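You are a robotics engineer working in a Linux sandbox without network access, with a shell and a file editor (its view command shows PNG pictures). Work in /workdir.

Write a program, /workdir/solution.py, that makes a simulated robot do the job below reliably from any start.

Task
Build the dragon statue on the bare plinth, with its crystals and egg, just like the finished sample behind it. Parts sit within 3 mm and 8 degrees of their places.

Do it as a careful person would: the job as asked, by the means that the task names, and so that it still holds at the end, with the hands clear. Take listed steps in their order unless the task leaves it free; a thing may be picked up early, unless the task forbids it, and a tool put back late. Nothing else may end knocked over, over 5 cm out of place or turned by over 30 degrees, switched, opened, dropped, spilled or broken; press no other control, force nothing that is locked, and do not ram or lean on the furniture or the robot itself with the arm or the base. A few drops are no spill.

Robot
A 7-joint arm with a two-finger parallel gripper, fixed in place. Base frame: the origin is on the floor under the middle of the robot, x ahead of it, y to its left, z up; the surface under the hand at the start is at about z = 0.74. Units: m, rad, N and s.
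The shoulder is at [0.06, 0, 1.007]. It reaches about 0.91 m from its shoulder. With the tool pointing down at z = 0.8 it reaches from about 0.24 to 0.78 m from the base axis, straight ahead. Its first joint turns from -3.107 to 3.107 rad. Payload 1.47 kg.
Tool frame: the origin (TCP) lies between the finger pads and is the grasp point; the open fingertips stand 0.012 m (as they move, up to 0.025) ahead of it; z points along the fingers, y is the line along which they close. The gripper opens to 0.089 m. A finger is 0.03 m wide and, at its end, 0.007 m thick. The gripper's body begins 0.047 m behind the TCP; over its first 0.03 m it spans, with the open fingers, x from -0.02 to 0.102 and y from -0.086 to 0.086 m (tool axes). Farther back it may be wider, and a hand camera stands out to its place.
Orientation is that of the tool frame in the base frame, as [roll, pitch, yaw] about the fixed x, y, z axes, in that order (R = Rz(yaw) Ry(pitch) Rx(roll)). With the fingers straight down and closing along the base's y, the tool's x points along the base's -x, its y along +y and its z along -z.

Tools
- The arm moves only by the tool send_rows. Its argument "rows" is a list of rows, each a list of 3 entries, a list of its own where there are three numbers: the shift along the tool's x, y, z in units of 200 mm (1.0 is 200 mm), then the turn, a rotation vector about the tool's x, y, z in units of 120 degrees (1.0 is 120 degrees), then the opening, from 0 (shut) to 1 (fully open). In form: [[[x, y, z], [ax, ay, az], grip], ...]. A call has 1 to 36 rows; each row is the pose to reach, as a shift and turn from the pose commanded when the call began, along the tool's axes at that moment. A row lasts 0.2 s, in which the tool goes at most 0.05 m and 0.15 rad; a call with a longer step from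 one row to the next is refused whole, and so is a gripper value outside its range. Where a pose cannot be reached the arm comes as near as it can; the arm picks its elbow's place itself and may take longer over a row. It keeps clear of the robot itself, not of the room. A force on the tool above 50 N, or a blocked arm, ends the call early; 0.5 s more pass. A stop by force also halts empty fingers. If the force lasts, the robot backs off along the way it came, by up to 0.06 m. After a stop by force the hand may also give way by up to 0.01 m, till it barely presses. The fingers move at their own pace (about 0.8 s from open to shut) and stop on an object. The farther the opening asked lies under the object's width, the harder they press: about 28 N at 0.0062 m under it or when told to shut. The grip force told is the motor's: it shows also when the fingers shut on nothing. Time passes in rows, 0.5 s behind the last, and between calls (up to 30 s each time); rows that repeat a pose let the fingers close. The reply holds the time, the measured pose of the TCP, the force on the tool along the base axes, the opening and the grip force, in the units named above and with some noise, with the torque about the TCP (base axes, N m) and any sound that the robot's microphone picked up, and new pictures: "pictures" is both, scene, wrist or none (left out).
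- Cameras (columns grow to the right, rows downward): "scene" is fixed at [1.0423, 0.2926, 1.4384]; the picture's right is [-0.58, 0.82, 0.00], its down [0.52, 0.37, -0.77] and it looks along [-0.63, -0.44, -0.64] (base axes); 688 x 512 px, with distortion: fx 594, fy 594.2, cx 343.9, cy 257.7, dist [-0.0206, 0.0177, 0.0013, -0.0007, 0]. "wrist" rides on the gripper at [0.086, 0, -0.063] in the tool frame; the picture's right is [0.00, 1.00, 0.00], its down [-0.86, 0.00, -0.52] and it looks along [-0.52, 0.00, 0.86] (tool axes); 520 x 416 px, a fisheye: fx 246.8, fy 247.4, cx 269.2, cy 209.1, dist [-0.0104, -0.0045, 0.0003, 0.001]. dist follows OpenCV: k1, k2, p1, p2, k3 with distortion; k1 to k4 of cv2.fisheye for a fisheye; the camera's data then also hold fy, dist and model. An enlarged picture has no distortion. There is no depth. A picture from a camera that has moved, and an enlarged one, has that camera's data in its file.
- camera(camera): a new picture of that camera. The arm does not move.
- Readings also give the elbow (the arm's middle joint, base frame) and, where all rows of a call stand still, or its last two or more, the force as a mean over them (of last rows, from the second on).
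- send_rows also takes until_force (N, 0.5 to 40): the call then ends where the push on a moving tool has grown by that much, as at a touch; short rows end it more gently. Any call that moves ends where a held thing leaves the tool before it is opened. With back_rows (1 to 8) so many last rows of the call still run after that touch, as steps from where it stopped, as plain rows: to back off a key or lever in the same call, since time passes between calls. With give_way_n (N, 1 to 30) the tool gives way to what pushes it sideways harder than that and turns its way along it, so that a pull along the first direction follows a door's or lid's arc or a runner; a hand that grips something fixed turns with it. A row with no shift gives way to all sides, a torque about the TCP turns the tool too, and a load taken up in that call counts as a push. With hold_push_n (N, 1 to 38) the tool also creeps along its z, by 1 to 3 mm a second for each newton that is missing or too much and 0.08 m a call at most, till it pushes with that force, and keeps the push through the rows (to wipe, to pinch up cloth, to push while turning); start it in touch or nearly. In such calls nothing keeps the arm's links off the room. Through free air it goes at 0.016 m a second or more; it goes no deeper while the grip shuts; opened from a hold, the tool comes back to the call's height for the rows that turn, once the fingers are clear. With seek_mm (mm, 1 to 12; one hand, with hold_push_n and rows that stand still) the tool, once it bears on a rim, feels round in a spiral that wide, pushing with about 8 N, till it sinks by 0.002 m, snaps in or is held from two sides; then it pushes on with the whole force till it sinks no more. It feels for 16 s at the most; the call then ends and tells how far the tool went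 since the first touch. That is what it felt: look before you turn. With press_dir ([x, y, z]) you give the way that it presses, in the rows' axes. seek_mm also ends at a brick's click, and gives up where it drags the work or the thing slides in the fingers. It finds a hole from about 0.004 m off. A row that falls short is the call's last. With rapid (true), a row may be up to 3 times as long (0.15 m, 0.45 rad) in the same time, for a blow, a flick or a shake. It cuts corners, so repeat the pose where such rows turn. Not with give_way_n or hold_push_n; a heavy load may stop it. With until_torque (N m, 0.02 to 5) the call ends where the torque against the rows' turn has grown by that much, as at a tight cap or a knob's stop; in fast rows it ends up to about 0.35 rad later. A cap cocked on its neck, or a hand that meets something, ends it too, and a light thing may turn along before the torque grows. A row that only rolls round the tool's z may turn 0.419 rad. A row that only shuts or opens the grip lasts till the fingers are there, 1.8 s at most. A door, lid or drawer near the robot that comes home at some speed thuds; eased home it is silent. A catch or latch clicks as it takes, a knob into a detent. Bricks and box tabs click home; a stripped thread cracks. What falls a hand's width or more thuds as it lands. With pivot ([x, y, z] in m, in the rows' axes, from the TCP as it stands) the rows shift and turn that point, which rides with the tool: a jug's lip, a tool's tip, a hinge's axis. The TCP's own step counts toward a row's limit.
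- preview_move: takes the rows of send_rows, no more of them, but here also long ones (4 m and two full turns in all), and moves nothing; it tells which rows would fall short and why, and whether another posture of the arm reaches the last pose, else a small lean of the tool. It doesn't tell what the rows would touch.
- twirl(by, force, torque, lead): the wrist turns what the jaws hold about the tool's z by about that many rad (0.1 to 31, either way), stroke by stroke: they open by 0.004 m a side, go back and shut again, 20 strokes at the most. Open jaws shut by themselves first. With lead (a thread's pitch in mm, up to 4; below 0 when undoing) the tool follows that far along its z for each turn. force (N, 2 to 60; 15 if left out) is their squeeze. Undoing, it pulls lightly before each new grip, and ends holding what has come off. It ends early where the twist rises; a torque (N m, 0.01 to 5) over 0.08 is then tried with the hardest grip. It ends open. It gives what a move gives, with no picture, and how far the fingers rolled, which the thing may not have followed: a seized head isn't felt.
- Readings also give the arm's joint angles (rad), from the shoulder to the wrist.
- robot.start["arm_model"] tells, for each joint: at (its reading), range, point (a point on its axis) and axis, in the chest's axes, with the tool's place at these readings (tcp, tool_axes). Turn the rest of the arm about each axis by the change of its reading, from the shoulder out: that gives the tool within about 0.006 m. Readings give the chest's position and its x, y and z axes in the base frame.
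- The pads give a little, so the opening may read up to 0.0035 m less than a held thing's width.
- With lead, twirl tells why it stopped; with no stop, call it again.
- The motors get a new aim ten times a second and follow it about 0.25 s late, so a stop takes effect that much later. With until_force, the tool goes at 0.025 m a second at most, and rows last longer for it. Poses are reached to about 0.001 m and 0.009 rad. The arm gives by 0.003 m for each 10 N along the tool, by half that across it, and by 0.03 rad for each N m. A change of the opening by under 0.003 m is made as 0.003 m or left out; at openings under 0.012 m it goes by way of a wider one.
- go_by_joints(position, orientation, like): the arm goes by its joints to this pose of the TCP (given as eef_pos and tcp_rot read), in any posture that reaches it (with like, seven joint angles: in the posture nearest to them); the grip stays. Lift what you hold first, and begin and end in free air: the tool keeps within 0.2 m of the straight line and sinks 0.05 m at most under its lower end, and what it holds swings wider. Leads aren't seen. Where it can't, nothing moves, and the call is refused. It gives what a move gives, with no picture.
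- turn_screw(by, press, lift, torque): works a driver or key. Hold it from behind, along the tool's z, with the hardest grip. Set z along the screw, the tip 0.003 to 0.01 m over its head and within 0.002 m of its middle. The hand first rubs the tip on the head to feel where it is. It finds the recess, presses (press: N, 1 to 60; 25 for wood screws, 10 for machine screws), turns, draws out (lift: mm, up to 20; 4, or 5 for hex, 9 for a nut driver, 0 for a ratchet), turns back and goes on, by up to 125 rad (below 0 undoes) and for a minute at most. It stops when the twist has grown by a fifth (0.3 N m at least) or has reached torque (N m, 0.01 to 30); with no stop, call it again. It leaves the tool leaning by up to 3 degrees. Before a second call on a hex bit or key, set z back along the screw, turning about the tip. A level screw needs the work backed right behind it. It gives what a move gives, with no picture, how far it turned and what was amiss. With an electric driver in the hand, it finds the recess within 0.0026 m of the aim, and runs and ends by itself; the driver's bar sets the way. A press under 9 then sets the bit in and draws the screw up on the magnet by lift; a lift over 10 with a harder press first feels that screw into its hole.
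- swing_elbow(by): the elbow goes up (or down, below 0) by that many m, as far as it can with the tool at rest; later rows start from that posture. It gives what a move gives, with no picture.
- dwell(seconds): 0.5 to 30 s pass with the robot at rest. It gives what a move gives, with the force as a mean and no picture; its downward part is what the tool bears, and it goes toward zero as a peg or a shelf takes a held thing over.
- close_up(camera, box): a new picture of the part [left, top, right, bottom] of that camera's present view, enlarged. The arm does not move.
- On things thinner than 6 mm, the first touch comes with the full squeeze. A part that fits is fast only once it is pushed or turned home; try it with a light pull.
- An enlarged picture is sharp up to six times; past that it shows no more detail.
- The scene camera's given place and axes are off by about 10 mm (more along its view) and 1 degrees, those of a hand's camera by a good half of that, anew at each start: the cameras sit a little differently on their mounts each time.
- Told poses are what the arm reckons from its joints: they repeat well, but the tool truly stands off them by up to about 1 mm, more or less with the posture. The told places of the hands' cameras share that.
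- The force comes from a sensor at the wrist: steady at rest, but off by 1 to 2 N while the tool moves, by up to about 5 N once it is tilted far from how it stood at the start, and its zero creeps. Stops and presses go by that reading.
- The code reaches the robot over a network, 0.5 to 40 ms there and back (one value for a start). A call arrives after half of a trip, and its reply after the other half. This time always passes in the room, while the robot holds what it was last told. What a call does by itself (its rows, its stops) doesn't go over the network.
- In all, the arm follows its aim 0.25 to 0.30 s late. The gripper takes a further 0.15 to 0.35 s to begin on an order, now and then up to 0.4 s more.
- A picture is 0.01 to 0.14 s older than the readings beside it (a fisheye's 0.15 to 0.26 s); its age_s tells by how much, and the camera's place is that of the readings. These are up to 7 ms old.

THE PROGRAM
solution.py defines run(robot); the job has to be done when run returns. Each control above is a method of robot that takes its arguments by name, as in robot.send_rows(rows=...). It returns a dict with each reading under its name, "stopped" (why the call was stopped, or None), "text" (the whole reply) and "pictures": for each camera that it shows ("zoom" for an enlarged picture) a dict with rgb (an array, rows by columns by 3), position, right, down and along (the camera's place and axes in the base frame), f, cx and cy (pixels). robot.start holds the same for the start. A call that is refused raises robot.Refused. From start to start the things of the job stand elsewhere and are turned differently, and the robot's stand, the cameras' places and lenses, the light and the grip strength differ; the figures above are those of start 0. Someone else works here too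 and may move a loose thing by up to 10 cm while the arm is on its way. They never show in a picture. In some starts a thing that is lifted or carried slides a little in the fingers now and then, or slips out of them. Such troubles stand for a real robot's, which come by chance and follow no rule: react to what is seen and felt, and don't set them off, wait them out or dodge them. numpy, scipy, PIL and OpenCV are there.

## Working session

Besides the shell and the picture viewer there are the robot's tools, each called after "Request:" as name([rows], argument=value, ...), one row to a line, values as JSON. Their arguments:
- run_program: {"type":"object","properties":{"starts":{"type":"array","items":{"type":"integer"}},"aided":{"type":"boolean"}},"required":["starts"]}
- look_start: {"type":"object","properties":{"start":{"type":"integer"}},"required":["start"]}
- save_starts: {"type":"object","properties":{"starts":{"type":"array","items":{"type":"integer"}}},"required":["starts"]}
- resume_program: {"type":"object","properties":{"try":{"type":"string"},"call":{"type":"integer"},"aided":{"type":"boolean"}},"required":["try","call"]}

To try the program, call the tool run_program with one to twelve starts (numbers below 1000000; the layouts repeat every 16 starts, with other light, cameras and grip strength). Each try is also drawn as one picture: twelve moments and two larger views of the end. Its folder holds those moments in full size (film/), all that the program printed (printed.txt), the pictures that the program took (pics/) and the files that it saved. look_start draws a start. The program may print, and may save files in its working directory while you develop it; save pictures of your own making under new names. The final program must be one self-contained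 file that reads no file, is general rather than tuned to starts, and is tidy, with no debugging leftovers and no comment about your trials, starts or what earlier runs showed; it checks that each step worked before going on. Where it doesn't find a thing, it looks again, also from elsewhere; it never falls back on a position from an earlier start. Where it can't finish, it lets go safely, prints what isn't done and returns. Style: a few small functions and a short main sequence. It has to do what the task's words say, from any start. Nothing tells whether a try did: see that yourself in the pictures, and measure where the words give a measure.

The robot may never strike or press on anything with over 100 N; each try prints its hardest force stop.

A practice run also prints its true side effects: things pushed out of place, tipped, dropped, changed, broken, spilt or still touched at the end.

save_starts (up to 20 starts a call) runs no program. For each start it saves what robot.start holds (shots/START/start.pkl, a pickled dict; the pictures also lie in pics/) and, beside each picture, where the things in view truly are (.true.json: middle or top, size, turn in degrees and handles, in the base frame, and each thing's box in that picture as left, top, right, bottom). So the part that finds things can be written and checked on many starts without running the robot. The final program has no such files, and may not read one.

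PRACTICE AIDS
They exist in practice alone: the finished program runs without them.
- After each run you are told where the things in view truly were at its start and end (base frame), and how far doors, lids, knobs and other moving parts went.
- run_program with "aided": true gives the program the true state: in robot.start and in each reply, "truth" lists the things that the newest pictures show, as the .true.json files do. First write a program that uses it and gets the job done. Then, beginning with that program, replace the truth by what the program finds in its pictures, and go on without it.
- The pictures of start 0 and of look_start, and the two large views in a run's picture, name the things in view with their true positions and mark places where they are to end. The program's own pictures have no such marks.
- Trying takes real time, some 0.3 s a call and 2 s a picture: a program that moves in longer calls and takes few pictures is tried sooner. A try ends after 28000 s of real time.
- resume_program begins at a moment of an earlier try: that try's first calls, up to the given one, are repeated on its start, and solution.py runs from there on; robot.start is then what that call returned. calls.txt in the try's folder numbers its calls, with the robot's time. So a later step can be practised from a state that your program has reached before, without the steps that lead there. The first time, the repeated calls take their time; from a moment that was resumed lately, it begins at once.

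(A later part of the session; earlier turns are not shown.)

View /workdir/v/scenes0.png

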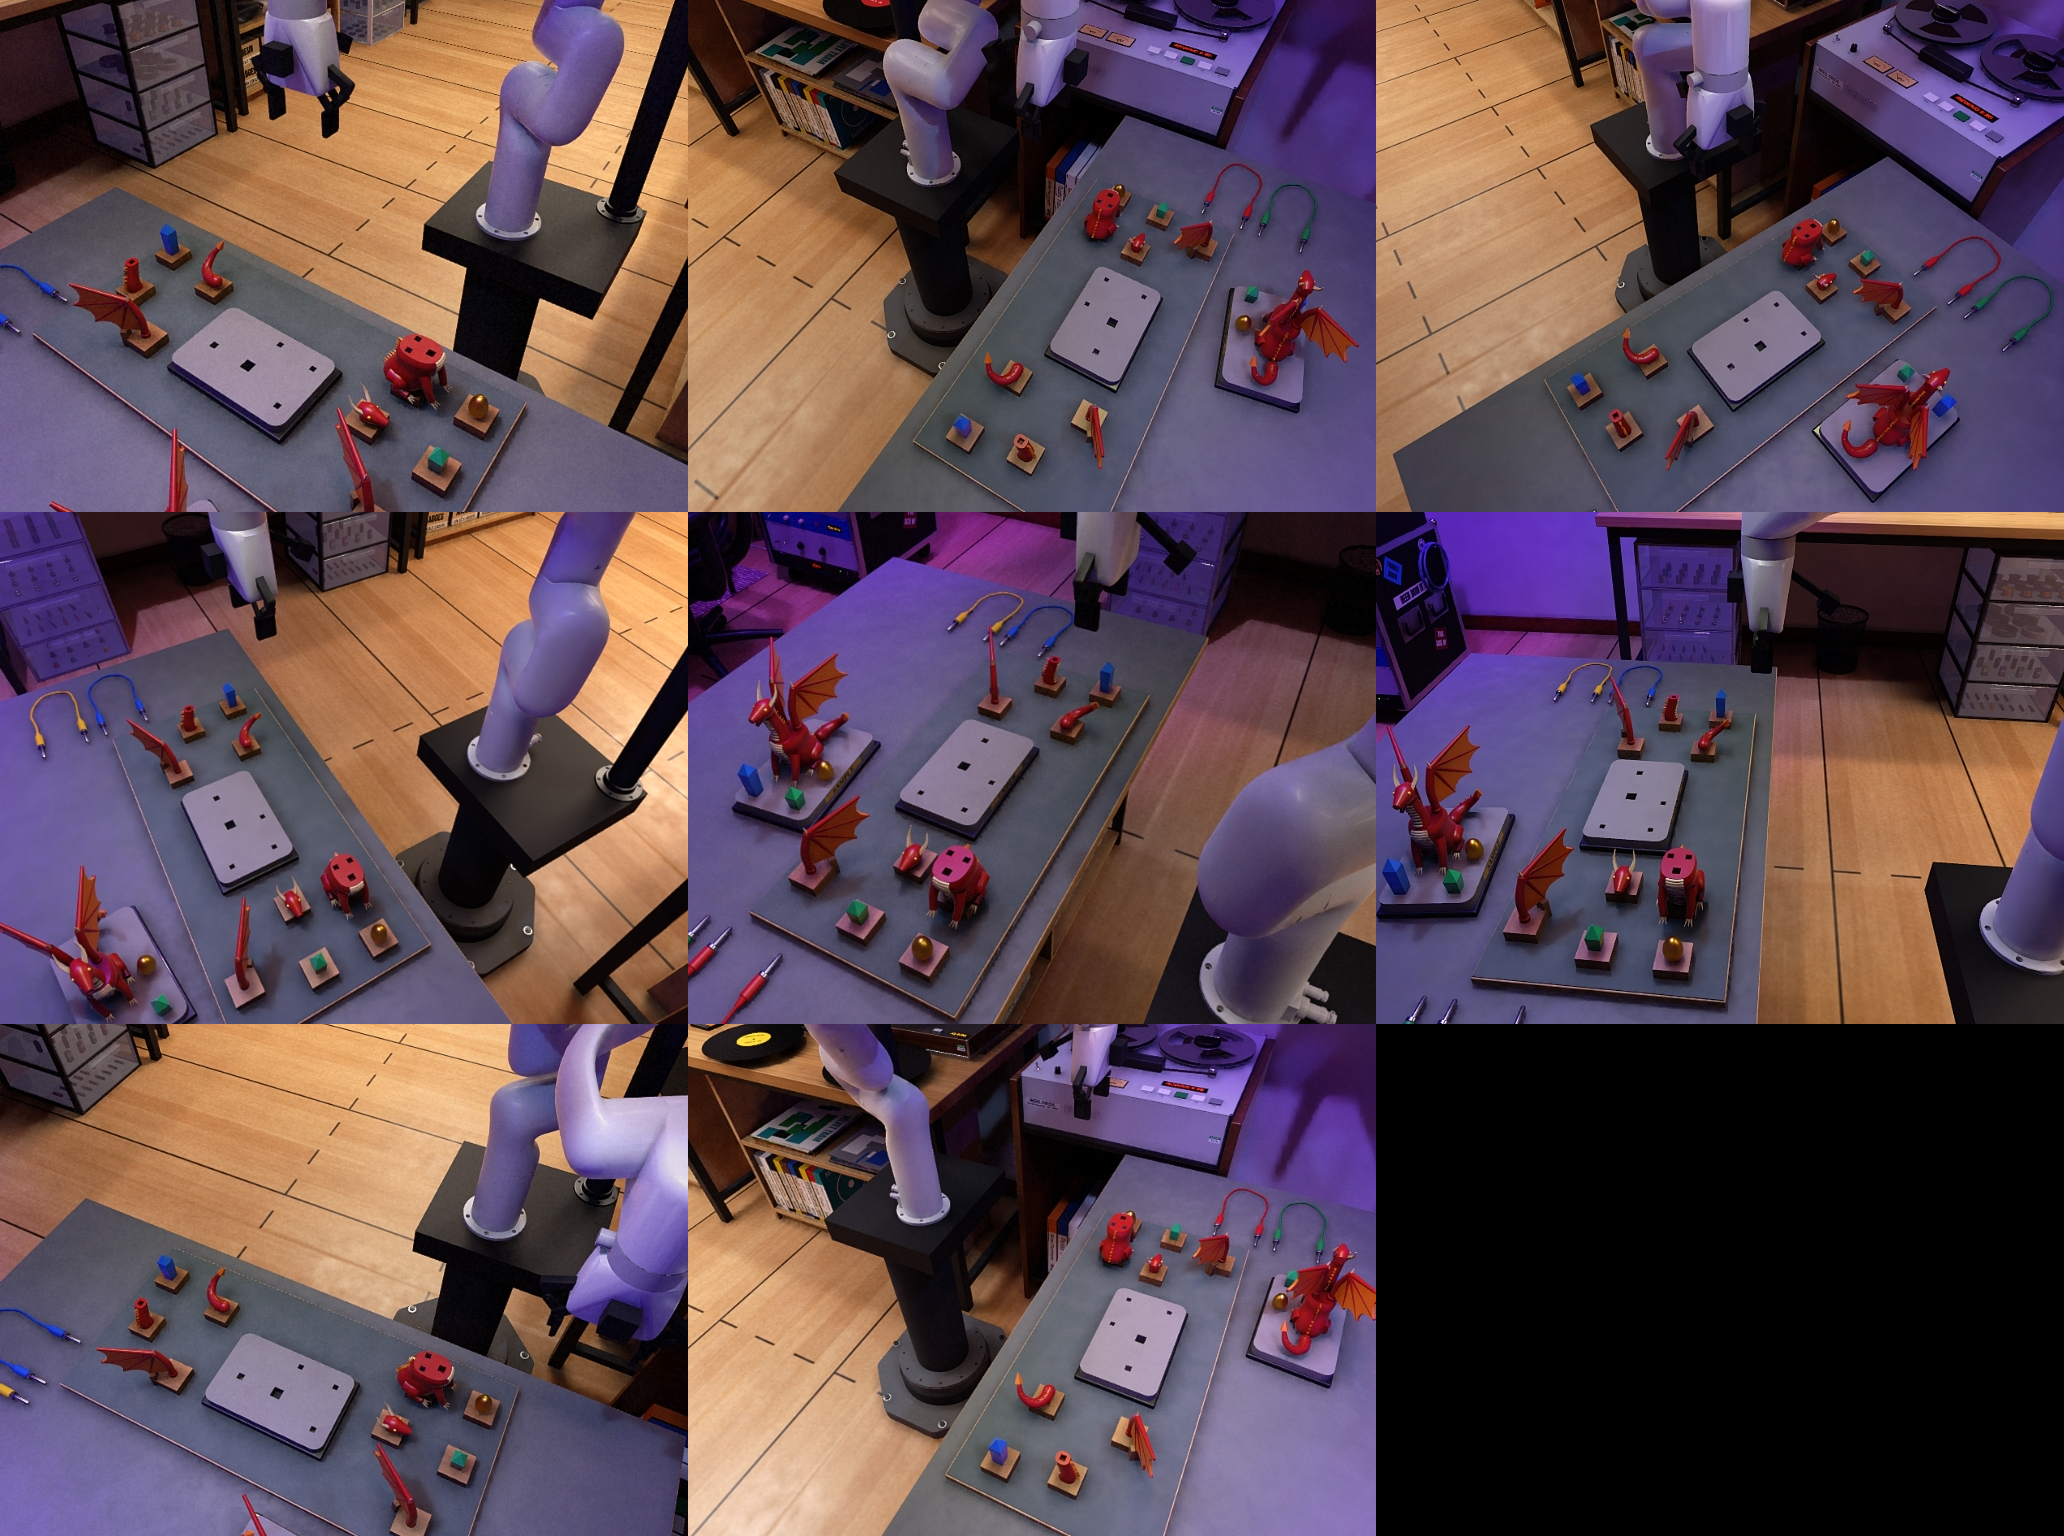

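View /workdir/v/scenes1.png

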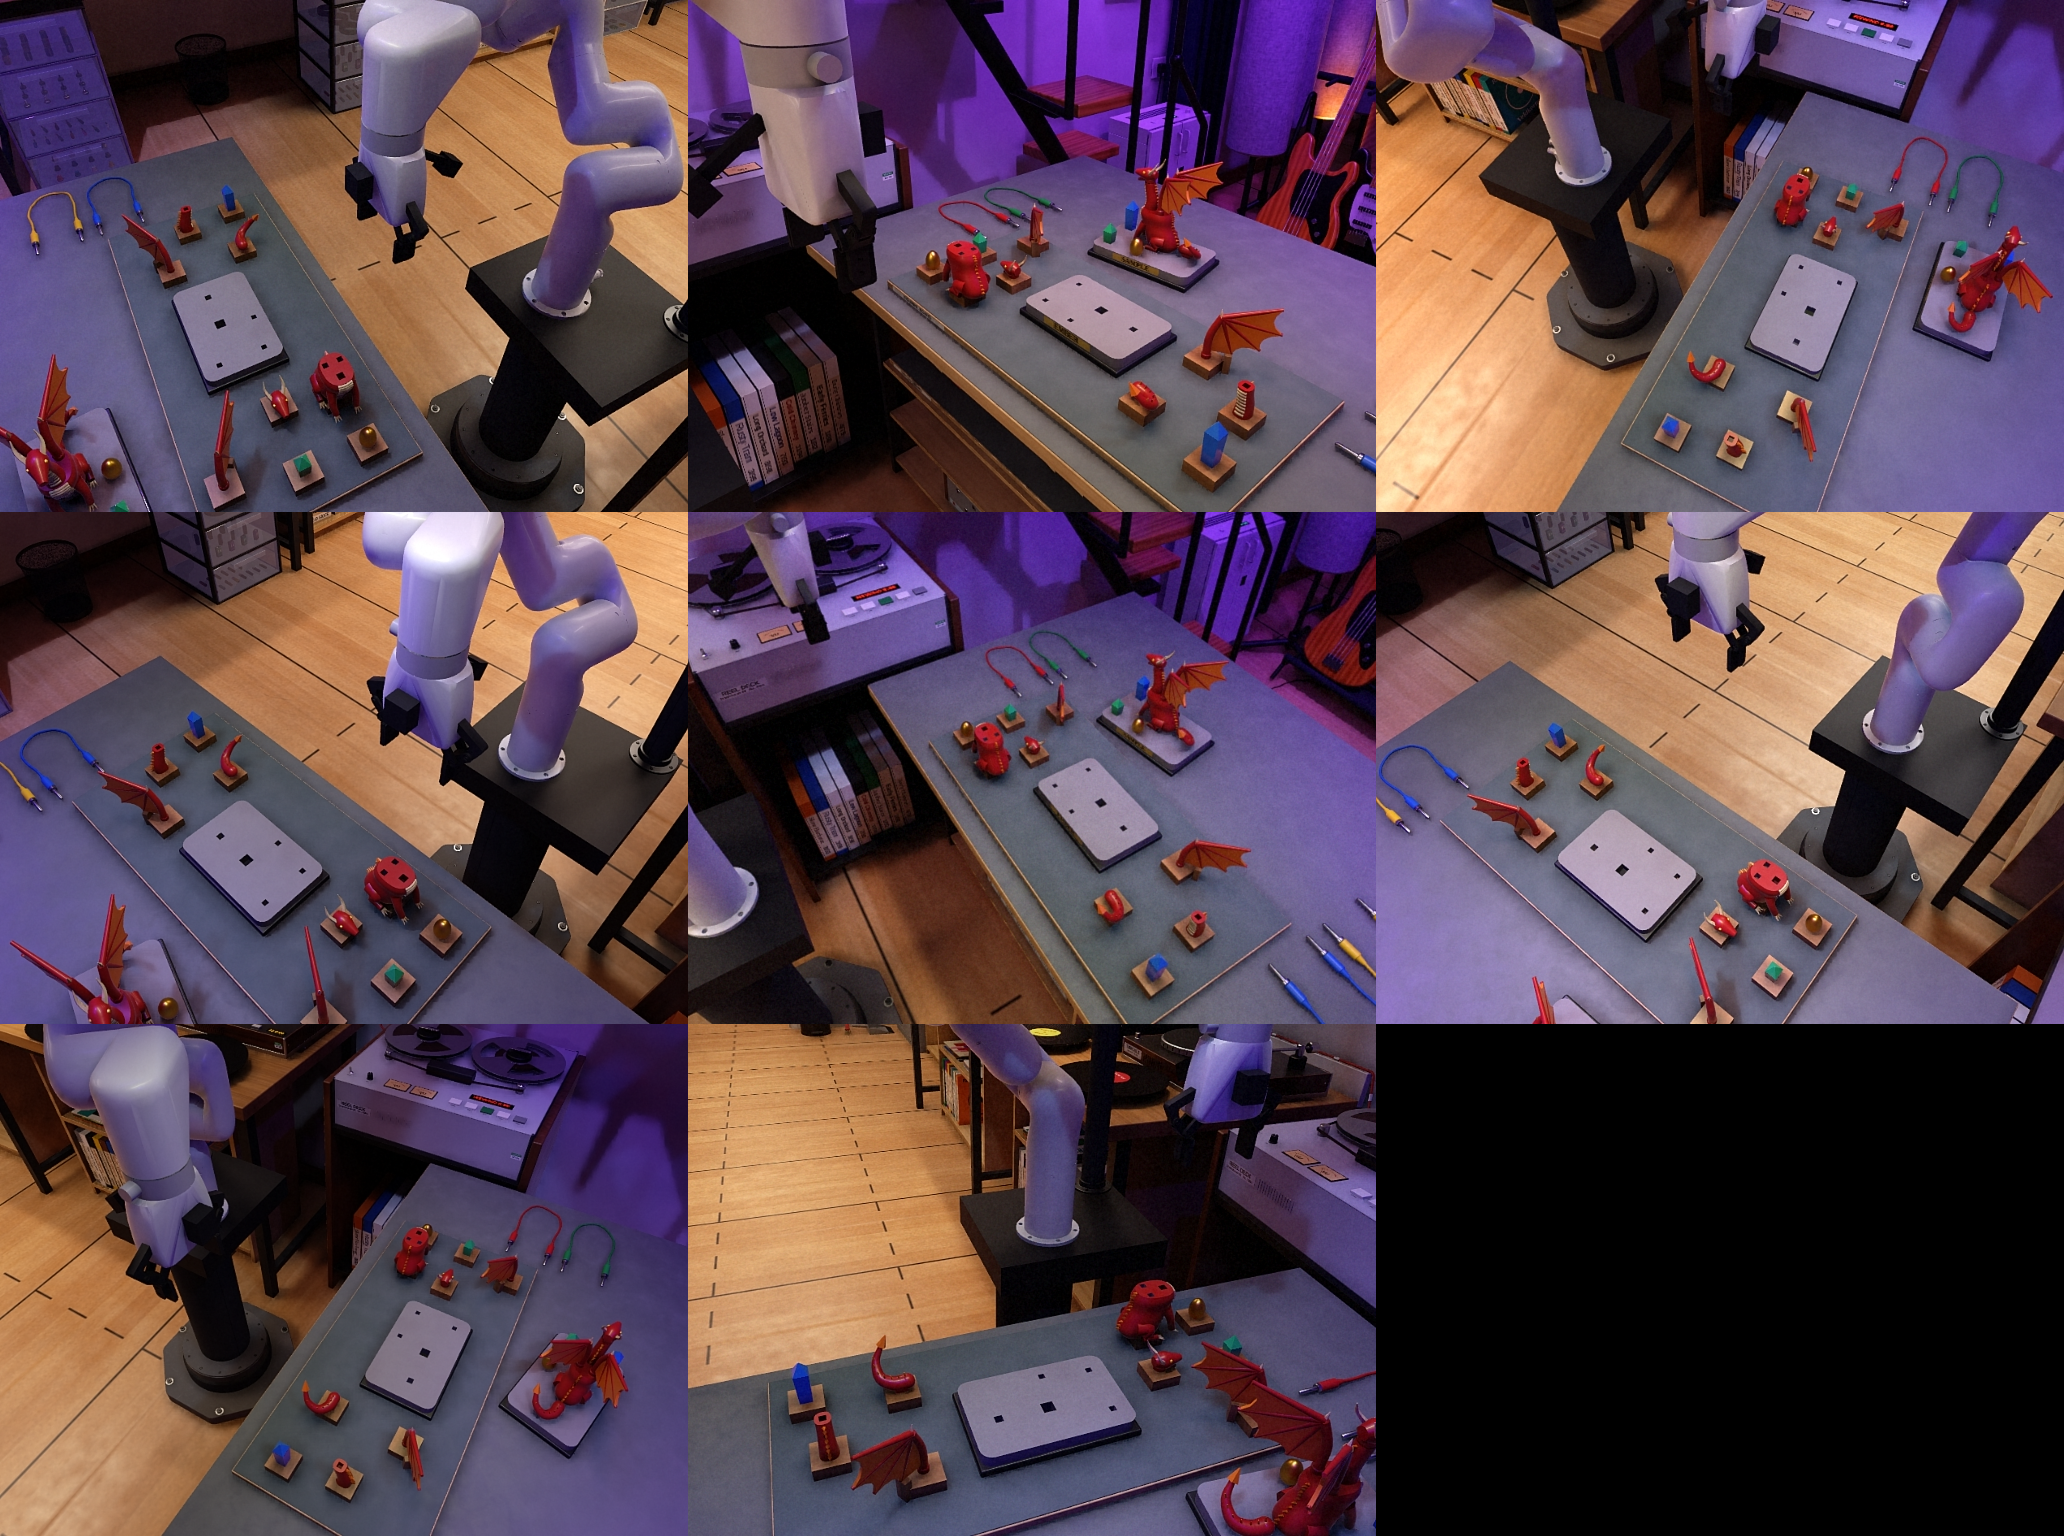

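```bash
cd /workdir; python3 -c "
import json,pickle,numpy as np
for s in range(16):
    th={}
    for c in ('scene','wrist'):
        for t in json.load(open(f'shots/{s}/pics/000_{c}.true.json'))['things']: th[t['name']]=t
    d=pickle.load(open(f'shots/{s}/start.pkl','rb'))
    if 'bare dragon plinth' not in th:
        print(s,[(n,t.get('centre'),t.get('yaw')) for n,t in th.items()]); 
        b=dict(th['dragon body']); b['centre']=np.array(b['centre'])-[-.105,.202,.033]
    else: b=th['bare dragon plinth']
    print(s,'plinth',b['centre'],b['yaw'],'eef',d['eef_pos'],d['tcp_rot'], len(th), d['joint angles'])
    a=np.radians(b['yaw']+90);R=np.array([[np.cos(a),-np.sin(a),0],[np.sin(a),np.cos(a),0],[0,0,1]])
    if s>5: print('   ',' '.join('%s(%d,%d,%d|%g)'%(n.replace('dragon','').replace(' ','')[:6],*np.round(1000*R.T@(np.array(t['centre'])-b['centre'])),t['yaw']-b['yaw']) for n,t in sorted(th.items())))
    w=d['pictures']['wrist']; print('    ',w['f'],w['fy'],w['cx'],w['cy'],w['dist'])
"
```

```text
0 plinth [0.64, -0.14, 0.77] -90.0 eef [0.4086, -0.2176, 1.0415] [3.141, 0.0, 3.142] 11 [-0.716, -0.234, 0.14, 2.07, 0.033, 1.304, 2.553]
     246.8 247.4 269.2 209.1 [-0.0104 -0.0045  0.0003  0.001 ]
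1 plinth [0.59, -0.19, 0.77] -90.0 eef [0.3897, -0.0677, 1.0708] [-3.141, 0.0, -3.142] 11 [-1.682, -1.054, 0.84, 2.129, 0.728, 1.805, 2.164]
     246.8 247.4 269.2 209.1 [-0.0104 -0.0045  0.0003  0.001 ]
2 plinth [0.64, -0.19, 0.77] -90.0 eef [0.4335, -0.1119, 1.0291] [-3.141, 0.0, -3.142] 11 [-0.635, -0.314, 0.3, 2.166, 0.096, 1.278, 2.765]
     246.8 247.4 269.2 209.1 [-0.0104 -0.0045  0.0003  0.001 ]
3 plinth [0.59, -0.09, 0.77] -90.0 eef [0.4508, -0.2356, 1.0734] [3.14, 0.0, 3.14] 11 [-0.588, -0.077, 0.044, 1.822, 0.003, 1.398, 2.597]
     246.8 247.4 269.2 209.1 [-0.0104 -0.0045  0.0003  0.001 ]
4 plinth [0.54, -0.14, 0.77] -90.0 eef [0.3872, -0.254, 1.0531] [-3.14, 0.0, 3.141] 11 [-0.681, -0.222, 0.019, 2.026, 0.003, 1.335, 2.478]
     246.8 247.4 269.2 209.1 [-0.0104 -0.0045  0.0003  0.001 ]
5 plinth [0.64, -0.19, 0.77] -90.0 eef [0.4458, -0.2942, 1.0063] [-3.141, 0.002, -3.141] 11 [-0.588, 0.028, -0.065, 1.895, 0.003, 1.216, 2.487]
     246.8 247.4 269.2 209.1 [-0.0104 -0.0045  0.0003  0.001 ]
6 [('dragon body', [0.485, 0.012, 0.803], -90.0), ('dragon tail', [0.483, -0.369, 0.793], -90.0), ('tall crystal', [0.48, -0.48, 0.799], -90.0), ('short crystal', [0.58, 0.1, 0.788], -90.0), ('dragon egg', [0.48, 0.105, 0.785], -90.0), ('right dragon wing', [0.661, -0.396, 0.817], -90.0), ('left dragon wing', [0.663, 0.034, 0.817], -90.0), ('dragon neck', [0.578, -0.46, 0.792], 0.0), ('dragon head', [0.57, -0.005, 0.79], -90.0), ('reel deck wind button', [0.432, 0.475, 0.894], None), ('reel deck play button', [0.474, 0.475, 0.894], None), ('reel deck rewind button', [0.39, 0.475, 0.894], None), ('reel deck stop button', [0.516, 0.475, 0.894], None), ('reel deck zero button', [0.558, 0.475, 0.894], None), ('red patch plug', [0.652, 0.214, 0.747], 180.0), ('red patch lead', [0.695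, 0.32, 0.743], None)]
6 plinth [ 0.59 -0.19  0.77] -90.0 eef [0.4462, 0.1953, 1.0012] [3.141, 0.0, -3.141] 16 [0.81, -0.152, -0.321, 2.098, -0.051, 1.189, -2.63]Traceback (most recent call last):
  File "<string>", line 14, in <module>
    if s>5: print('   ',' '.join('%s(%d,%d,%d|%g)'%(n.replace('dragon','').replace(' ','')[:6],*np.round(1000*R.T@(np.array(t['centre'])-b['centre'])),t['yaw']-b['yaw']) for n,t in sorted(th.items())))
                        ~~~~~~~~^^^^^^^^^^^^^^^^^^^^^^^^^^^^^^^^^^^^^^^^^^^^^^^^^^^^^^^^^^^^^^^^^^^^^^^^^^^^^^^^^^^^^^^^^^^^^^^^^^^^^^^^^^^^^^^^^^^^^^^^^^^^^^^^^^^^^^^^^^^^^^^^^^^^^^^^^^^^^^^^^^^^^^^^
  File "<string>", line 14, in <genexpr>
    if s>5: print('   ',' '.join('%s(%d,%d,%d|%g)'%(n.replace('dragon','').replace(' ','')[:6],*np.round(1000*R.T@(np.array(t['centre'])-b['centre'])),t['yaw']-b['yaw']) for n,t in sorted(th.items())))
                                                                                                                                                       ~^^^^^^^
KeyError: 'yaw'
```

```bash
cd /workdir; python3 -c "
import json,pickle,numpy as np
for s in range(6,16):
    th={}
    for c in ('scene','wrist'):
        for t in json.load(open(f'shots/{s}/pics/000_{c}.true.json'))['things']: th[t['name']]=t
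    d=pickle.load(open(f'shots/{s}/start.pkl','rb'))
    if 'bare dragon plinth' not in th:
        b=dict(th['dragon body']); b['centre']=np.array(b['centre'])-[-.105,.202,.033]
    else: b=th['bare dragon plinth']
    print(s,'plinth',b['centre'],b['yaw'],'eef',d['eef_pos'],d['tcp_rot'], len(th), d['joint angles'])
    a=np.radians(b['yaw']+90);R=np.array([[np.cos(a),-np.sin(a),0],[np.sin(a),np.cos(a),0],[0,0,1]])
    print('   ',' '.join('%s(%d,%d,%d|%g)'%(n.replace('dragon','').replace(' ','')[:9],*np.round(1000*R.T@(np.array(t['centre'])-b['centre'])),t.get('yaw',0)-b['yaw']) for n,t in sorted(th.items())))
"
python3 -c "
import cv2,numpy as np
ims=[cv2.imread(f'shots/{s}/pics/000_wrist.png') for s in range(16)]
g=np.vstack([np.hstack(ims[r*4:r*4+4]) for r in range(4)])
cv2.imwrite(f'v/wrists.png',g)
"
```

```text
6 plinth [ 0.59 -0.19  0.77] -90.0 eef [0.4462, 0.1953, 1.0012] [3.141, 0.0, -3.141] 16 [0.81, -0.152, -0.321, 2.098, -0.051, 1.189, -2.63]
    body(-105,202,33|0) egg(-110,295,15|0) head(-20,185,20|0) neck(-12,-270,22|90) tail(-107,-179,23|0) leftwing(73,224,47|0) redpatchl(105,510,-27|90) redpatchp(62,404,-23|270) reeldeckp(-116,665,124|90) reeldeckr(-200,665,124|90) reeldecks(-74,665,124|90) reeldeckw(-158,665,124|90) reeldeckz(-32,665,124|90) rightwing(71,-206,47|0) shortcrys(-10,290,18|0) tallcryst(-110,-290,29|0)
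7 plinth [ 0.64 -0.19  0.77] -90.0 eef [0.4199, 0.1337, 1.0226] [3.142, 0.0, -3.14] 16 [1.204, -0.442, -0.714, 2.194, -0.295, 1.3, -2.522]
    body(-105,202,33|0) egg(-110,295,15|0) head(-20,185,20|0) neck(-12,-270,22|90) tail(-107,-179,23|0) leftwing(73,224,47|0) redpatchp(62,404,-23|270) reeldeckp(-116,665,124|90) reeldeckr(-200,665,124|90) reeldecks(-445,665,130|90) reeldecks(-74,665,124|90) reeldeckw(-158,665,124|90) reeldeckz(-32,665,124|90) rightwing(71,-206,47|0) shortcrys(-10,290,18|0) tallcryst(-110,-290,29|0)
8 plinth [0.64, -0.19, 0.77] -90.0 eef [0.4213, -0.0557, 1.0113] [-3.14, -0.002, 3.14] 11 [1.267, -0.949, -0.991, 2.222, -0.749, 1.576, -2.601]
    bareplint(0,0,0|0) body(-105,202,33|0) egg(-110,295,15|0) head(-20,185,20|0) neck(-12,-270,22|90) tail(-107,-179,23|0) figurineb(-20,0,-6|0) leftwing(73,224,47|0) rightwing(71,-206,47|0) shortcrys(-10,290,18|0) tallcryst(-110,-290,29|0)
9 plinth [ 0.69 -0.19  0.77] -90.0 eef [0.2537, -0.2646, 1.0777] [3.142, 0.0, 3.141] 9 [-0.929, -0.511, -0.007, 2.201, -0.003, 1.452, 2.208]
    body(-105,202,33|0) egg(-110,295,15|0) head(-20,186,20|0) neck(-12,-270,22|90) tail(-107,-179,23|0) leftwing(73,224,47|0) rightwing(72,-206,47|0) shortcrys(-10,290,18|0) tallcryst(-110,-290,29|0)
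10 plinth [0.64, -0.14, 0.77] -90.0 eef [0.4285, 0.0023, 1.0909] [-3.14, 0.002, -3.14] 11 [1.354, -0.773, -0.883, 2.011, -0.576, 1.667, -2.567]
    bareplint(0,0,0|0) body(-105,202,33|0) egg(-110,295,15|0) head(-20,185,20|0) neck(-12,-270,22|90) tail(-107,-179,23|0) figurineb(-20,0,-6|0) leftwing(74,224,47|0) rightwing(71,-206,47|0) shortcrys(-10,290,18|0) tallcryst(-110,-290,29|0)
11 plinth [0.59, -0.19, 0.77] -90.0 eef [0.4231, -0.0126, 1.0281] [3.141, 0.002, 3.14] 12 [1.321, -0.881, -0.946, 2.197, -0.677, 1.562, -2.534]
    bareplint(0,0,0|0) body(-105,202,33|0) egg(-110,295,15|0) head(-20,185,20|0) neck(-12,-270,22|90) tail(-107,-179,23|0) figurineb(-20,0,-6|0) leftwing(73,224,47|0) redpatchp(62,404,-23|270) rightwing(71,-206,47|0) shortcrys(-10,290,18|0) tallcryst(-110,-290,29|0)
12 plinth [ 0.69 -0.19  0.77] -90.0 eef [0.3613, 0.1508, 1.0955] [-3.141, 0.0, 3.14] 14 [1.194, -0.571, -0.522, 2.11, -0.272, 1.541, -2.388]
    body(-105,202,33|0) egg(-110,295,15|0) head(-20,185,20|0) neck(-12,-270,22|90) tail(-107,-179,23|0) leftwing(73,224,47|0) reeldeckp(-116,665,124|90) reeldeckp(-505,665,133|90) reeldeckr(-200,665,124|90) reeldecks(-445,665,130|90) reeldeckw(-158,665,124|90) rightwing(71,-206,47|0) shortcrys(-10,290,18|0) tallcryst(-110,-290,29|0)
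13 plinth [0.64, -0.19, 0.77] -90.0 eef [0.4215, -0.191, 1.1057] [-3.141, 0.0, 3.141] 11 [-0.798, -0.237, 0.267, 1.883, 0.063, 1.489, 2.599]
    bareplint(0,0,0|0) body(-105,202,33|0) egg(-110,295,15|0) head(-20,186,20|0) neck(-12,-270,22|90) tail(-107,-179,23|0) figurineb(-20,0,-6|0) leftwing(73,224,47|0) rightwing(72,-206,47|0) shortcrys(-10,290,18|0) tallcryst(-110,-290,29|0)
14 plinth [ 0.69 -0.14  0.77] -90.0 eef [0.4039, -0.3493, 1.0591] [3.14, 0.0, 3.142] 9 [-1.229, 0.042, 0.447, 1.733, -0.017, 1.374, 2.361]
    body(-105,202,33|0) egg(-110,295,15|0) head(-20,185,20|0) neck(-12,-270,22|90) tail(-107,-179,23|0) leftwing(74,224,47|0) rightwing(71,-206,47|0) shortcrys(-10,290,18|0) tallcryst(-110,-290,29|0)
15 plinth [0.54, -0.19, 0.77] -90.0 eef [0.4129, 0.0897, 1.0452] [-3.141, 0.002, 3.141] 16 [1.503, -0.766, -0.894, 2.162, -0.572, 1.529, -2.344]
    bareplint(0,0,0|0) body(-105,202,33|0) egg(-110,295,15|0) head(-20,186,20|0) neck(-12,-270,22|90) tail(-107,-179,23|0) figurineb(-20,0,-6|0) leftwing(73,224,47|0) redpatchp(62,404,-23|270) reeldeckp(-116,665,124|90) reeldeckr(-200,665,124|90) reeldecks(-74,665,124|90) reeldeckw(-158,665,124|90) rightwing(71,-206,47|0) shortcrys(-10,290,18|0) tallcryst(-110,-290,29|0)
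```

View /workdir/v/wrists.png

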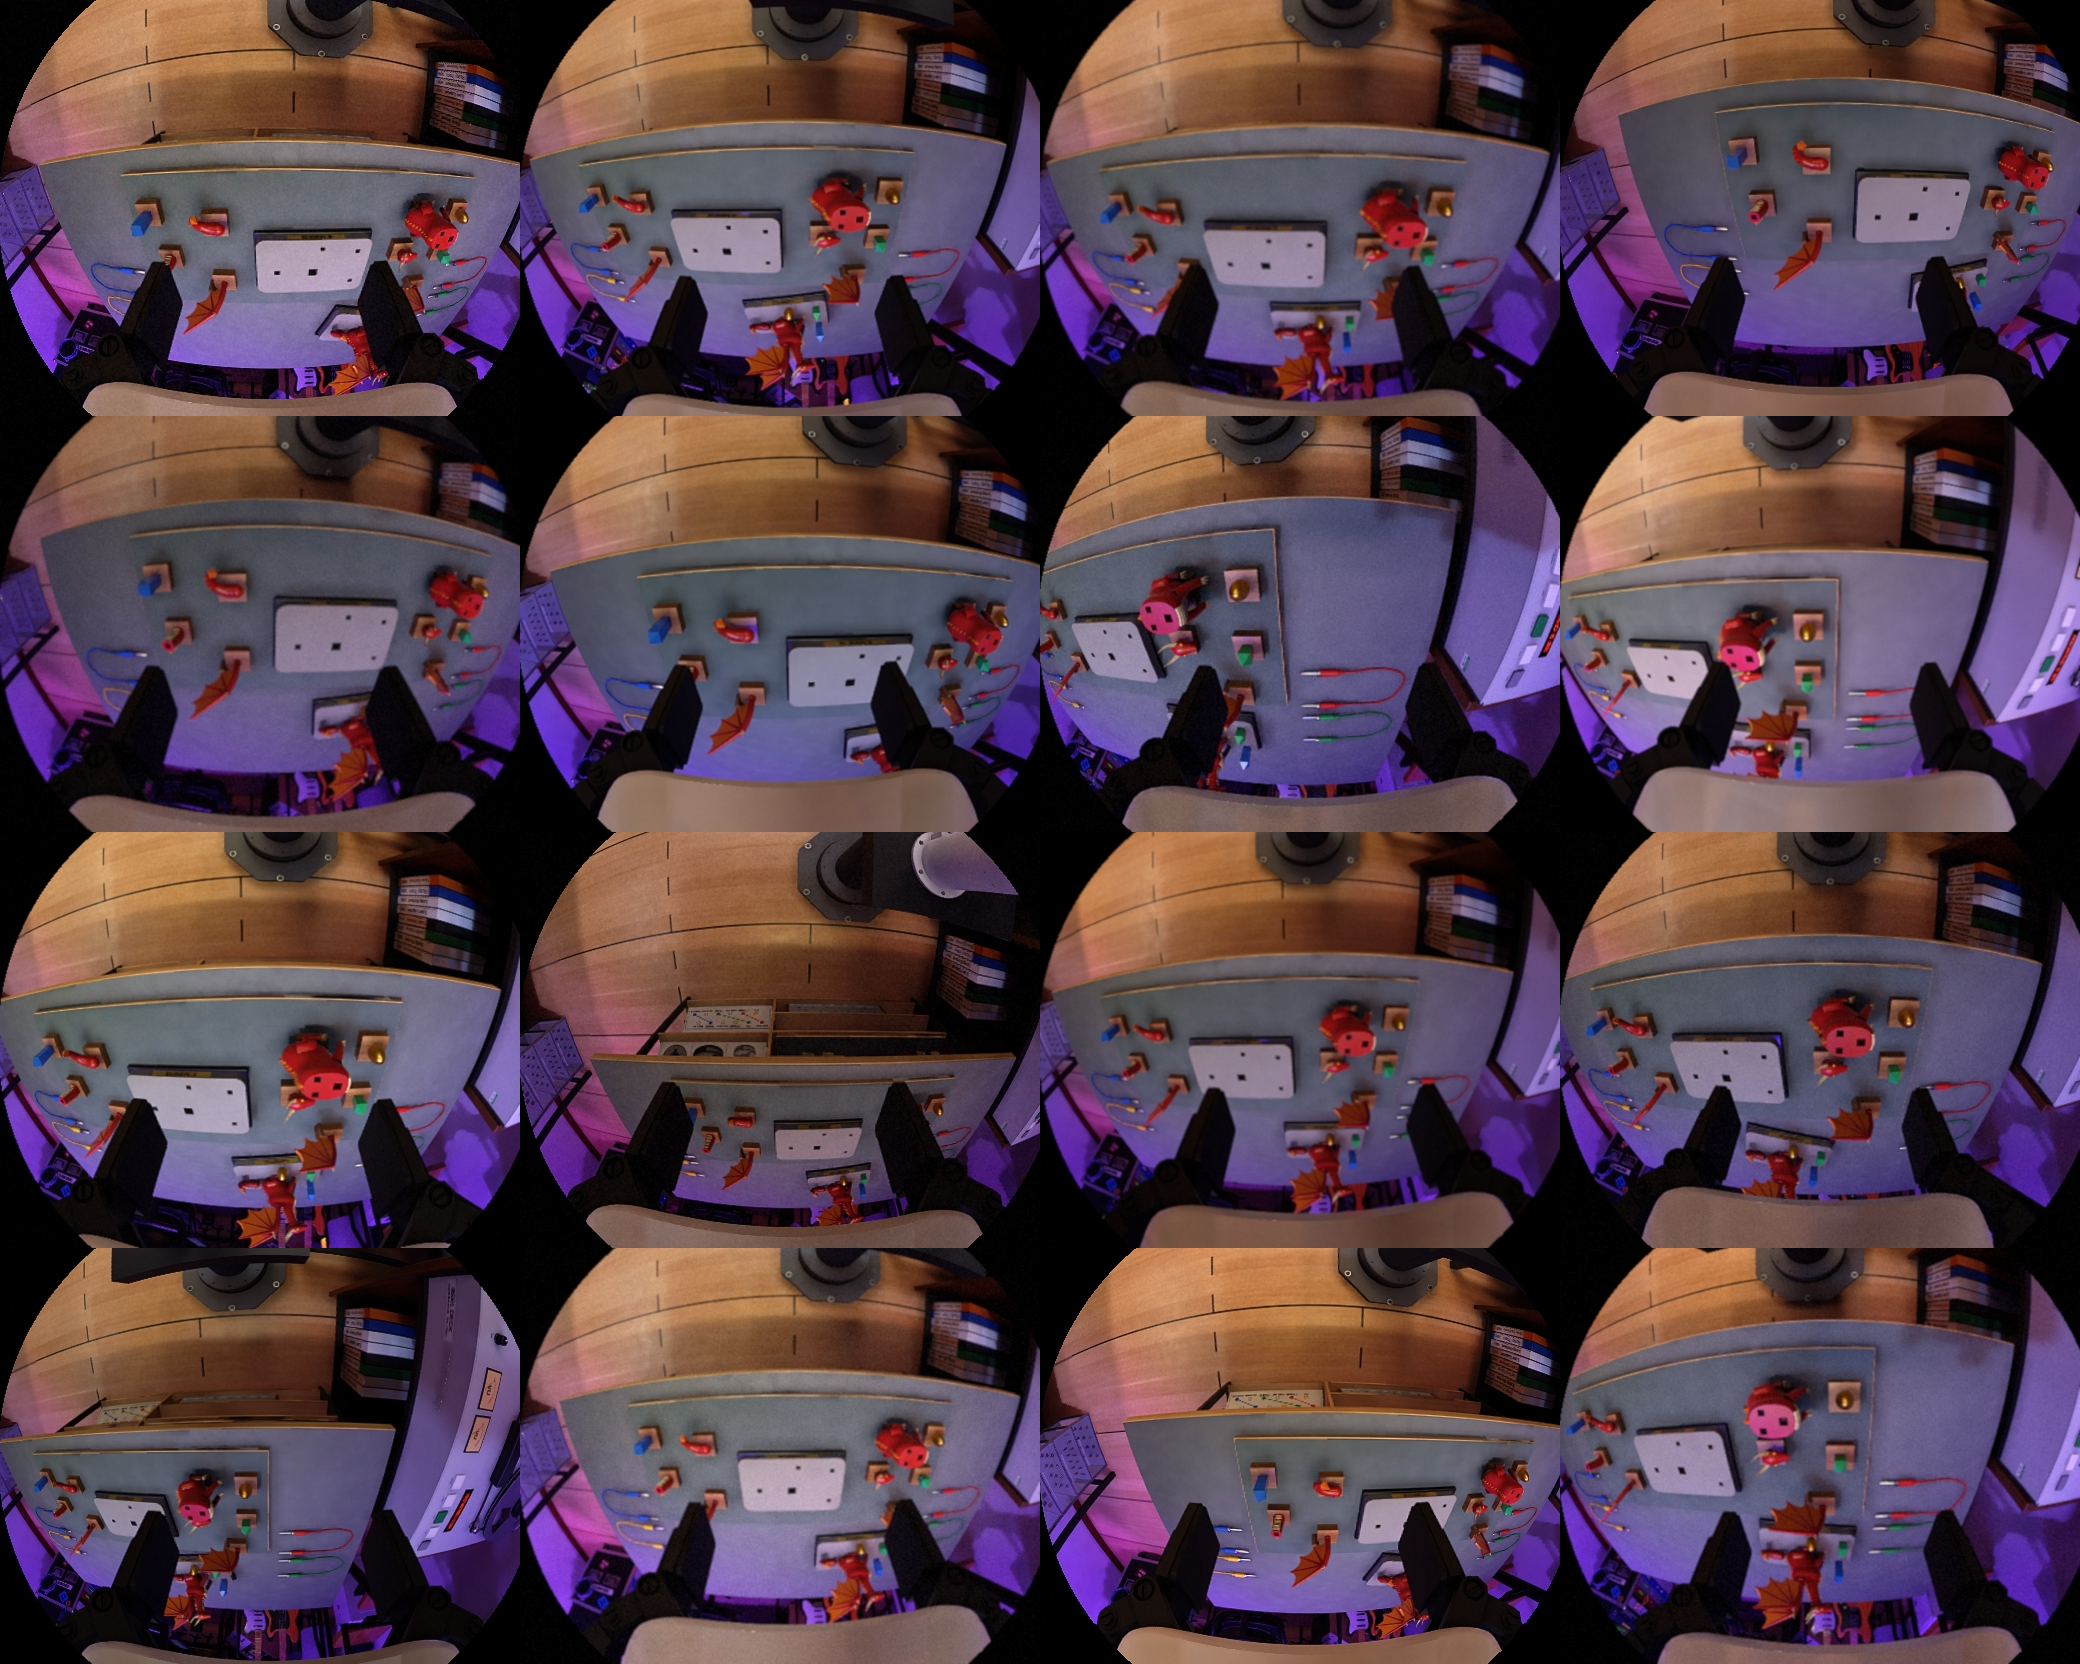

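```bash
cd /workdir; mkdir -p dev; cat > dev/base.py <<'EOF'
import numpy as np, cv2, pickle, time
from scipy.spatial.transform import Rotation as Rot

DOWN = np.diag([-1.0, 1.0, -1.0])
def rz(a): return Rot.from_euler('z', a).as_matrix()
def ry(a): return Rot.from_euler('y', a).as_matrix()
def rx(a): return Rot.from_euler('x', a).as_matrix()

class Arm:
    def __init__(s, robot):
        s.r = robot; s.grip = 1.0; s.n = 0; s.take(robot.start)
    def take(s, rep):
        s.last = rep
        if 'eef_pos' in rep:
            s.p = np.array(rep['eef_pos'], float); s.R = Rot.from_euler('xyz', rep['tcp_rot']).as_matrix()
        return rep
    def rows(s, p, R, step=0.04, turn=0.13):
        d = s.R.T @ (np.asarray(p) - s.p); w = Rot.from_matrix(s.R.T @ R).as_rotvec()
        n = int(max(1, np.ceil(np.linalg.norm(d) / step), np.ceil(np.linalg.norm(w) / turn)))
        return [[list(d * k / n / 0.2), list(w * k / n / np.radians(120)), s.grip] for k in range(1, n + 1)]
    def move(s, p, R=None, step=0.04, **kw):
        R = s.R if R is None else R
        while True:
            rows = s.rows(p, R, step)
            rep = s.take(s.r.send_rows(rows=rows[:36], **kw))
            if rep['stopped']: print('stopped', rep['stopped'])
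            if len(rows) <= 36 or rep['stopped']: return rep
    def set_grip(s, g, n=1):
        s.grip = g
        return s.take(s.r.send_rows(rows=[[[0,0,0],[0,0,0],g]]*n))
    def pic(s, cam='wrist', name=None):
        rep = s.r.camera(camera=cam); p = rep['pictures'][cam]; s.keep(p, name, rep); return p
    def zoom(s, box, cam='wrist', name=None):
        rep = s.r.close_up(camera=cam, box=[int(round(b)) for b in box]); p = rep['pictures']['zoom']; s.keep(p, name, rep); return p
    def keep(s, p, name, rep):
        if name:
            q = dict(p); q['tcp'] = s.p; q['R'] = s.R; q['truth'] = rep.get('truth')
            pickle.dump(q, open(name + '.pkl', 'wb'))

def project(pic, P):
    A = np.array([pic['right'], pic['down'], pic['along']])
    c = (np.atleast_2d(P) - pic['position']) @ A.T
    if pic.get('model') == 'fisheye':
        r = np.hypot(c[:,0], c[:,1]); th = np.arctan2(r, c[:,2]); k = pic['dist']
        td = th * (1 + k[0]*th**2 + k[1]*th**4 + k[2]*th**6 + k[3]*th**8)
        xy = c[:, :2] * (td / np.maximum(r, 1e-9))[:, None]
    else:
        xy = c[:, :2] / c[:, 2:]
    return xy * [pic['f'], pic.get('fy', pic['f'])] + [pic['cx'], pic['cy']]
EOF
cat > dev/ex1.py <<'EOF'
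def run(robot):
    a = Arm(robot)
    T = {t['name']: t for t in robot.start['truth']}
    for t in robot.start['truth']: print(t)
    P = np.array(T['bare dragon plinth']['centre'])
    sc = robot.start['pictures']['scene']
    rep = robot.close_up(camera='scene', box=[520, 260, 680, 420]); print(rep['text']); print({k: (v if k!='rgb' else v.shape) for k, v in rep['pictures']['zoom'].items()})
    for n, t in T.items():
        if n in ('figurine board',): continue
        u = project(sc, t['centre'])[0]; h = 45 if 'plinth' not in n else 75
        a.zoom([u[0]-h, u[1]-h, u[0]+h, u[1]+h], 'scene', 'sc_' + n.replace(' ', '_'))
    print(a.move([P[0]-0.05, P[1], 0.95], DOWN)['text'])
    w = a.pic('wrist', 'w0')
    rep = robot.close_up(camera='wrist', box=[200, 150, 330, 254]); print(rep['text']); print({k: (v if k!='rgb' else v.shape) for k, v in rep['pictures']['zoom'].items()})
    rep = robot.close_up(camera='wrist', box=[100, 50, 430, 254]); print(rep['text']); print({k: (v if k!='rgb' else v.shape) for k, v in rep['pictures']['zoom'].items()})
    print(a.move([P[0]+0.05, P[1], 0.98], ry(-0.5) @ DOWN)['text'])
    w = a.pic('wrist', 'w1')
EOF
cat dev/base.py dev/ex1.py > solution.py
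```

```text
(no output)
```

Request:
run_program(starts=[1], aided=true)

```text
start 1: the program ran to its end; ended at 4 s after 17 calls; force stops 0; side effects: none; picture: runs/003_start1/film.png
truly, at the start (base frame, m): dragon body middle [0.485, 0.012, 0.803], turned -90.0 degrees; dragon tail middle [0.483, -0.369, 0.793], turned -90.0 degrees; tall crystal middle [0.48, -0.48, 0.799], turned -90.0 degrees; short crystal middle [0.58, 0.1, 0.788], turned -90.0 degrees; dragon egg middle [0.48, 0.105, 0.785], turned -90.0 degrees; right dragon wing middle [0.661, -0.396, 0.817], turned -90.0 degrees; left dragon wing middle [0.663, 0.034, 0.817], turned -90.0 degrees; dragon neck middle [0.578, -0.46, 0.792], turned 0.0 degrees; dragon head middle [0.57, -0.005, 0.79], turned -90.0 degrees; bare dragon plinth middle [0.59, -0.19, 0.77], turned -90.0 degrees; figurine board middle [0.57, -0.19, 0.764], turned -90.0 degrees
truly, at the end (base frame, m): dragon body middle [0.485, 0.012, 0.803], turned -90.0 degrees; dragon tail middle [0.483, -0.369, 0.793], turned -90.0 degrees; tall crystal middle [0.48, -0.48, 0.799], turned -90.0 degrees; short crystal middle [0.58, 0.1, 0.788], turned -90.0 degrees; right dragon wing middle [0.661, -0.396, 0.817], turned -90.0 degrees; left dragon wing middle [0.663, 0.034, 0.817], turned -90.0 degrees; dragon neck middle [0.578, -0.46, 0.792], turned 0.0 degrees; dragon head middle [0.57, -0.005, 0.79], turned -90.0 degrees; bare dragon plinth middle [0.59, -0.19, 0.77], turned -90.0 degrees; figurine board middle [0.57, -0.19, 0.764], turned -90.0 degrees; sample dragon statue middle [0.853, -0.076, 0.841], turned -80.0 degrees
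top_z': [0.761, 0.874]}
{'name': 'left dragon wing', 'centre': [0.663, 0.034, 0.817], 'size': [0.089, 0.06, 0.113], 'yaw': -90.0, 'tilt': 0, 'foot_top_z': [0.761, 0.874]}
{'name': 'dragon neck', 'centre': [0.578, -0.46, 0.792], 'size': [0.03, 0.024, 0.063], 'yaw': 0.0, 'tilt': 0, 'foot_top_z': [0.761, 0.824]}
{'name': 'dragon head', 'centre': [0.57, -0.005, 0.79], 'size': [0.053, 0.03, 0.057], 'yaw': -90.0, 'tilt': 0, 'foot_top_z': [0.762, 0.819]}
{'name': 'bare dragon plinth', 'centre': [0.59, -0.19, 0.77], 'size': [0.214, 0.14, 0.028], 'yaw': -90.0, 'tilt': 0, 'foot_top_z': [0.756, 0.784]}
{'name': 'figurine board', 'centre': [0.57, -0.19, 0.764], 'size': [0.68, 0.32, 0.048], 'yaw': -90.0, 'tilt': 0, 'foot_top_z': [0.74, 0.788]}
3.17 times; it has an f, cx and cy of its own
{'position': array([ 0.6976, -0.6551,  1.5923]), 'right': array([0.8719, 0.4897, 0.    ]), 'down': array([ 0.3963, -0.7056, -0.5874]), 'along': array([-0.2876,  0.5122, -0.8093]), 'f': 1626.8, 'cx': -425.7, 'cy': -6.6, 'age_s': 0.058, 'rgb': (510, 688, 3)}
t: 2.1
eef_pos: [0.5395, -0.1904, 0.95]
tcp_rot: [3.138, -0.004, 3.141]
ft_force: [0.4, -0.4, 0.1]
ft_torque: [0.05, 0.04, 0.0]
opening: 0.0888
gripper_force: 0.1
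joint angles: [-2.342, -0.911, 1.525, 1.813, 0.916, 1.463, 2.15]
elbow: [0.258, 0.128, 1.1891]
joints allow a turn about the tool's z of: [1.047, -5.76]
chest position: [-0.0001, -0.0001, 1.0071]
chest axes: [[1.0, 0.0, 0.0], [0.0, 1.0, 0.0], [0.0, 0.0, 1.0]]
3.82 times; it has an f, cx and cy of its own
{'position': array([ 0.453 , -0.1912,  1.0127]), 'right': array([0.0016, 1.    , 0.0036]), 'down': array([ 0.8572, -0.0032,  0.515 ]), 'along': array([ 0.515 ,  0.0023, -0.8572]), 'f': 943.5, 'cx': 277.5, 'cy': 289.1, 'age_s': 0.183, 'rgb': (520, 520, 3)}
1.07 times; it has an f, cx and cy of its own
{'position': array([ 0.453 , -0.1911,  1.0125]), 'right': array([0.0016, 1.    , 0.0035]), 'down': array([ 0.8571, -0.0032,  0.5151]), 'along': array([ 0.5151,  0.0021, -0.8571]), 'f': 264.0, 'cx': 270.0, 'cy': 357.3, 'age_s': 0.203, 'rgb': (520, 520, 3)}
t: 3.5
eef_pos: [0.64, -0.1896, 0.9806]
tcp_rot: [3.141, 0.502, -3.142]
ft_force: [-0.5, -0.2, -0.1]
ft_torque: [0.03, -0.08, 0.0]
opening: 0.0888
gripper_force: 0.2
joint angles: [-2.302, -0.853, 1.569, 1.876, 1.333, 1.114, 2.026]
elbow: [0.2462, 0.129, 1.1999]
joints allow a turn about the tool's z of: [1.047, -5.411]
chest position: [-0.0001, -0.0001, 1.0071]
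chest axes: [[1.0, 0.0, 0.0], [0.0, 1.0, 0.0], [0.0, 0.0, 1.0]]
```

```bash
cd /workdir; ls -R runs/003_start1; cat runs/003_start1/calls.txt; python3 -c "
import cv2,numpy as np,pickle,glob
fs=sorted(glob.glob('runs/003_start1/**/sc_*.pkl',recursive=True))
ims=[cv2.resize(pickle.load(open(f,'rb'))['rgb'][:,:,::-1],(516,384)) for f in fs]
print(fs)
while len(ims)%4: ims.append(ims[0]*0)
cv2.imwrite('v/a.png',np.vstack([np.hstack(ims[r:r+4]) for r in range(0,len(ims),4)]))
"
```

```text
runs/003_start1:
calls.txt
film
film.png
pics
printed.txt
sc_bare_dragon_plinth.pkl
sc_dragon_body.pkl
sc_dragon_egg.pkl
sc_dragon_head.pkl
sc_dragon_neck.pkl
sc_dragon_tail.pkl
sc_left_dragon_wing.pkl
sc_right_dragon_wing.pkl
sc_short_crystal.pkl
sc_tall_crystal.pkl
solution.py
w0.pkl
w1.pkl

runs/003_start1/film:
00_0s.png
01_0s.png
02_0s.png
03_0s.png
04_0s.png
05_0s.png
06_4s.png
07_4s.png
08_4s.png
09_4s.png
10_4s.png
11_4s.png

runs/003_start1/pics:
000_scene.json
000_scene.png
000_wrist.json
000_wrist.png
001_zoom.json
001_zoom.png
002_zoom.json
002_zoom.png
003_zoom.json
003_zoom.png
004_zoom.json
004_zoom.png
005_zoom.json
005_zoom.png
006_zoom.json
006_zoom.png
007_zoom.json
007_zoom.png
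008_zoom.json
008_zoom.png
009_zoom.json
009_zoom.png
010_zoom.json
010_zoom.png
011_zoom.json
011_zoom.png
013_wrist.json
013_wrist.png
014_zoom.json
014_zoom.png
015_zoom.json
015_zoom.png
017_wrist.json
017_wrist.png
1 0.0 s close_up
2 0.1 s close_up
3 0.1 s close_up
4 0.1 s close_up
5 0.1 s close_up
6 0.2 s close_up
7 0.2 s close_up
8 0.2 s close_up
9 0.2 s close_up
10 0.3 s close_up
11 0.3 s close_up
12 2.1 s send_rows
13 2.1 s camera
14 2.1 s close_up
15 2.1 s close_up
16 3.5 s send_rows
17 3.5 s camera
['runs/003_start1/sc_bare_dragon_plinth.pkl', 'runs/003_start1/sc_dragon_body.pkl', 'runs/003_start1/sc_dragon_egg.pkl', 'runs/003_start1/sc_dragon_head.pkl', 'runs/003_start1/sc_dragon_neck.pkl', 'runs/003_start1/sc_dragon_tail.pkl', 'runs/003_start1/sc_left_dragon_wing.pkl', 'runs/003_start1/sc_right_dragon_wing.pkl', 'runs/003_start1/sc_short_crystal.pkl', 'runs/003_start1/sc_tall_crystal.pkl']
```

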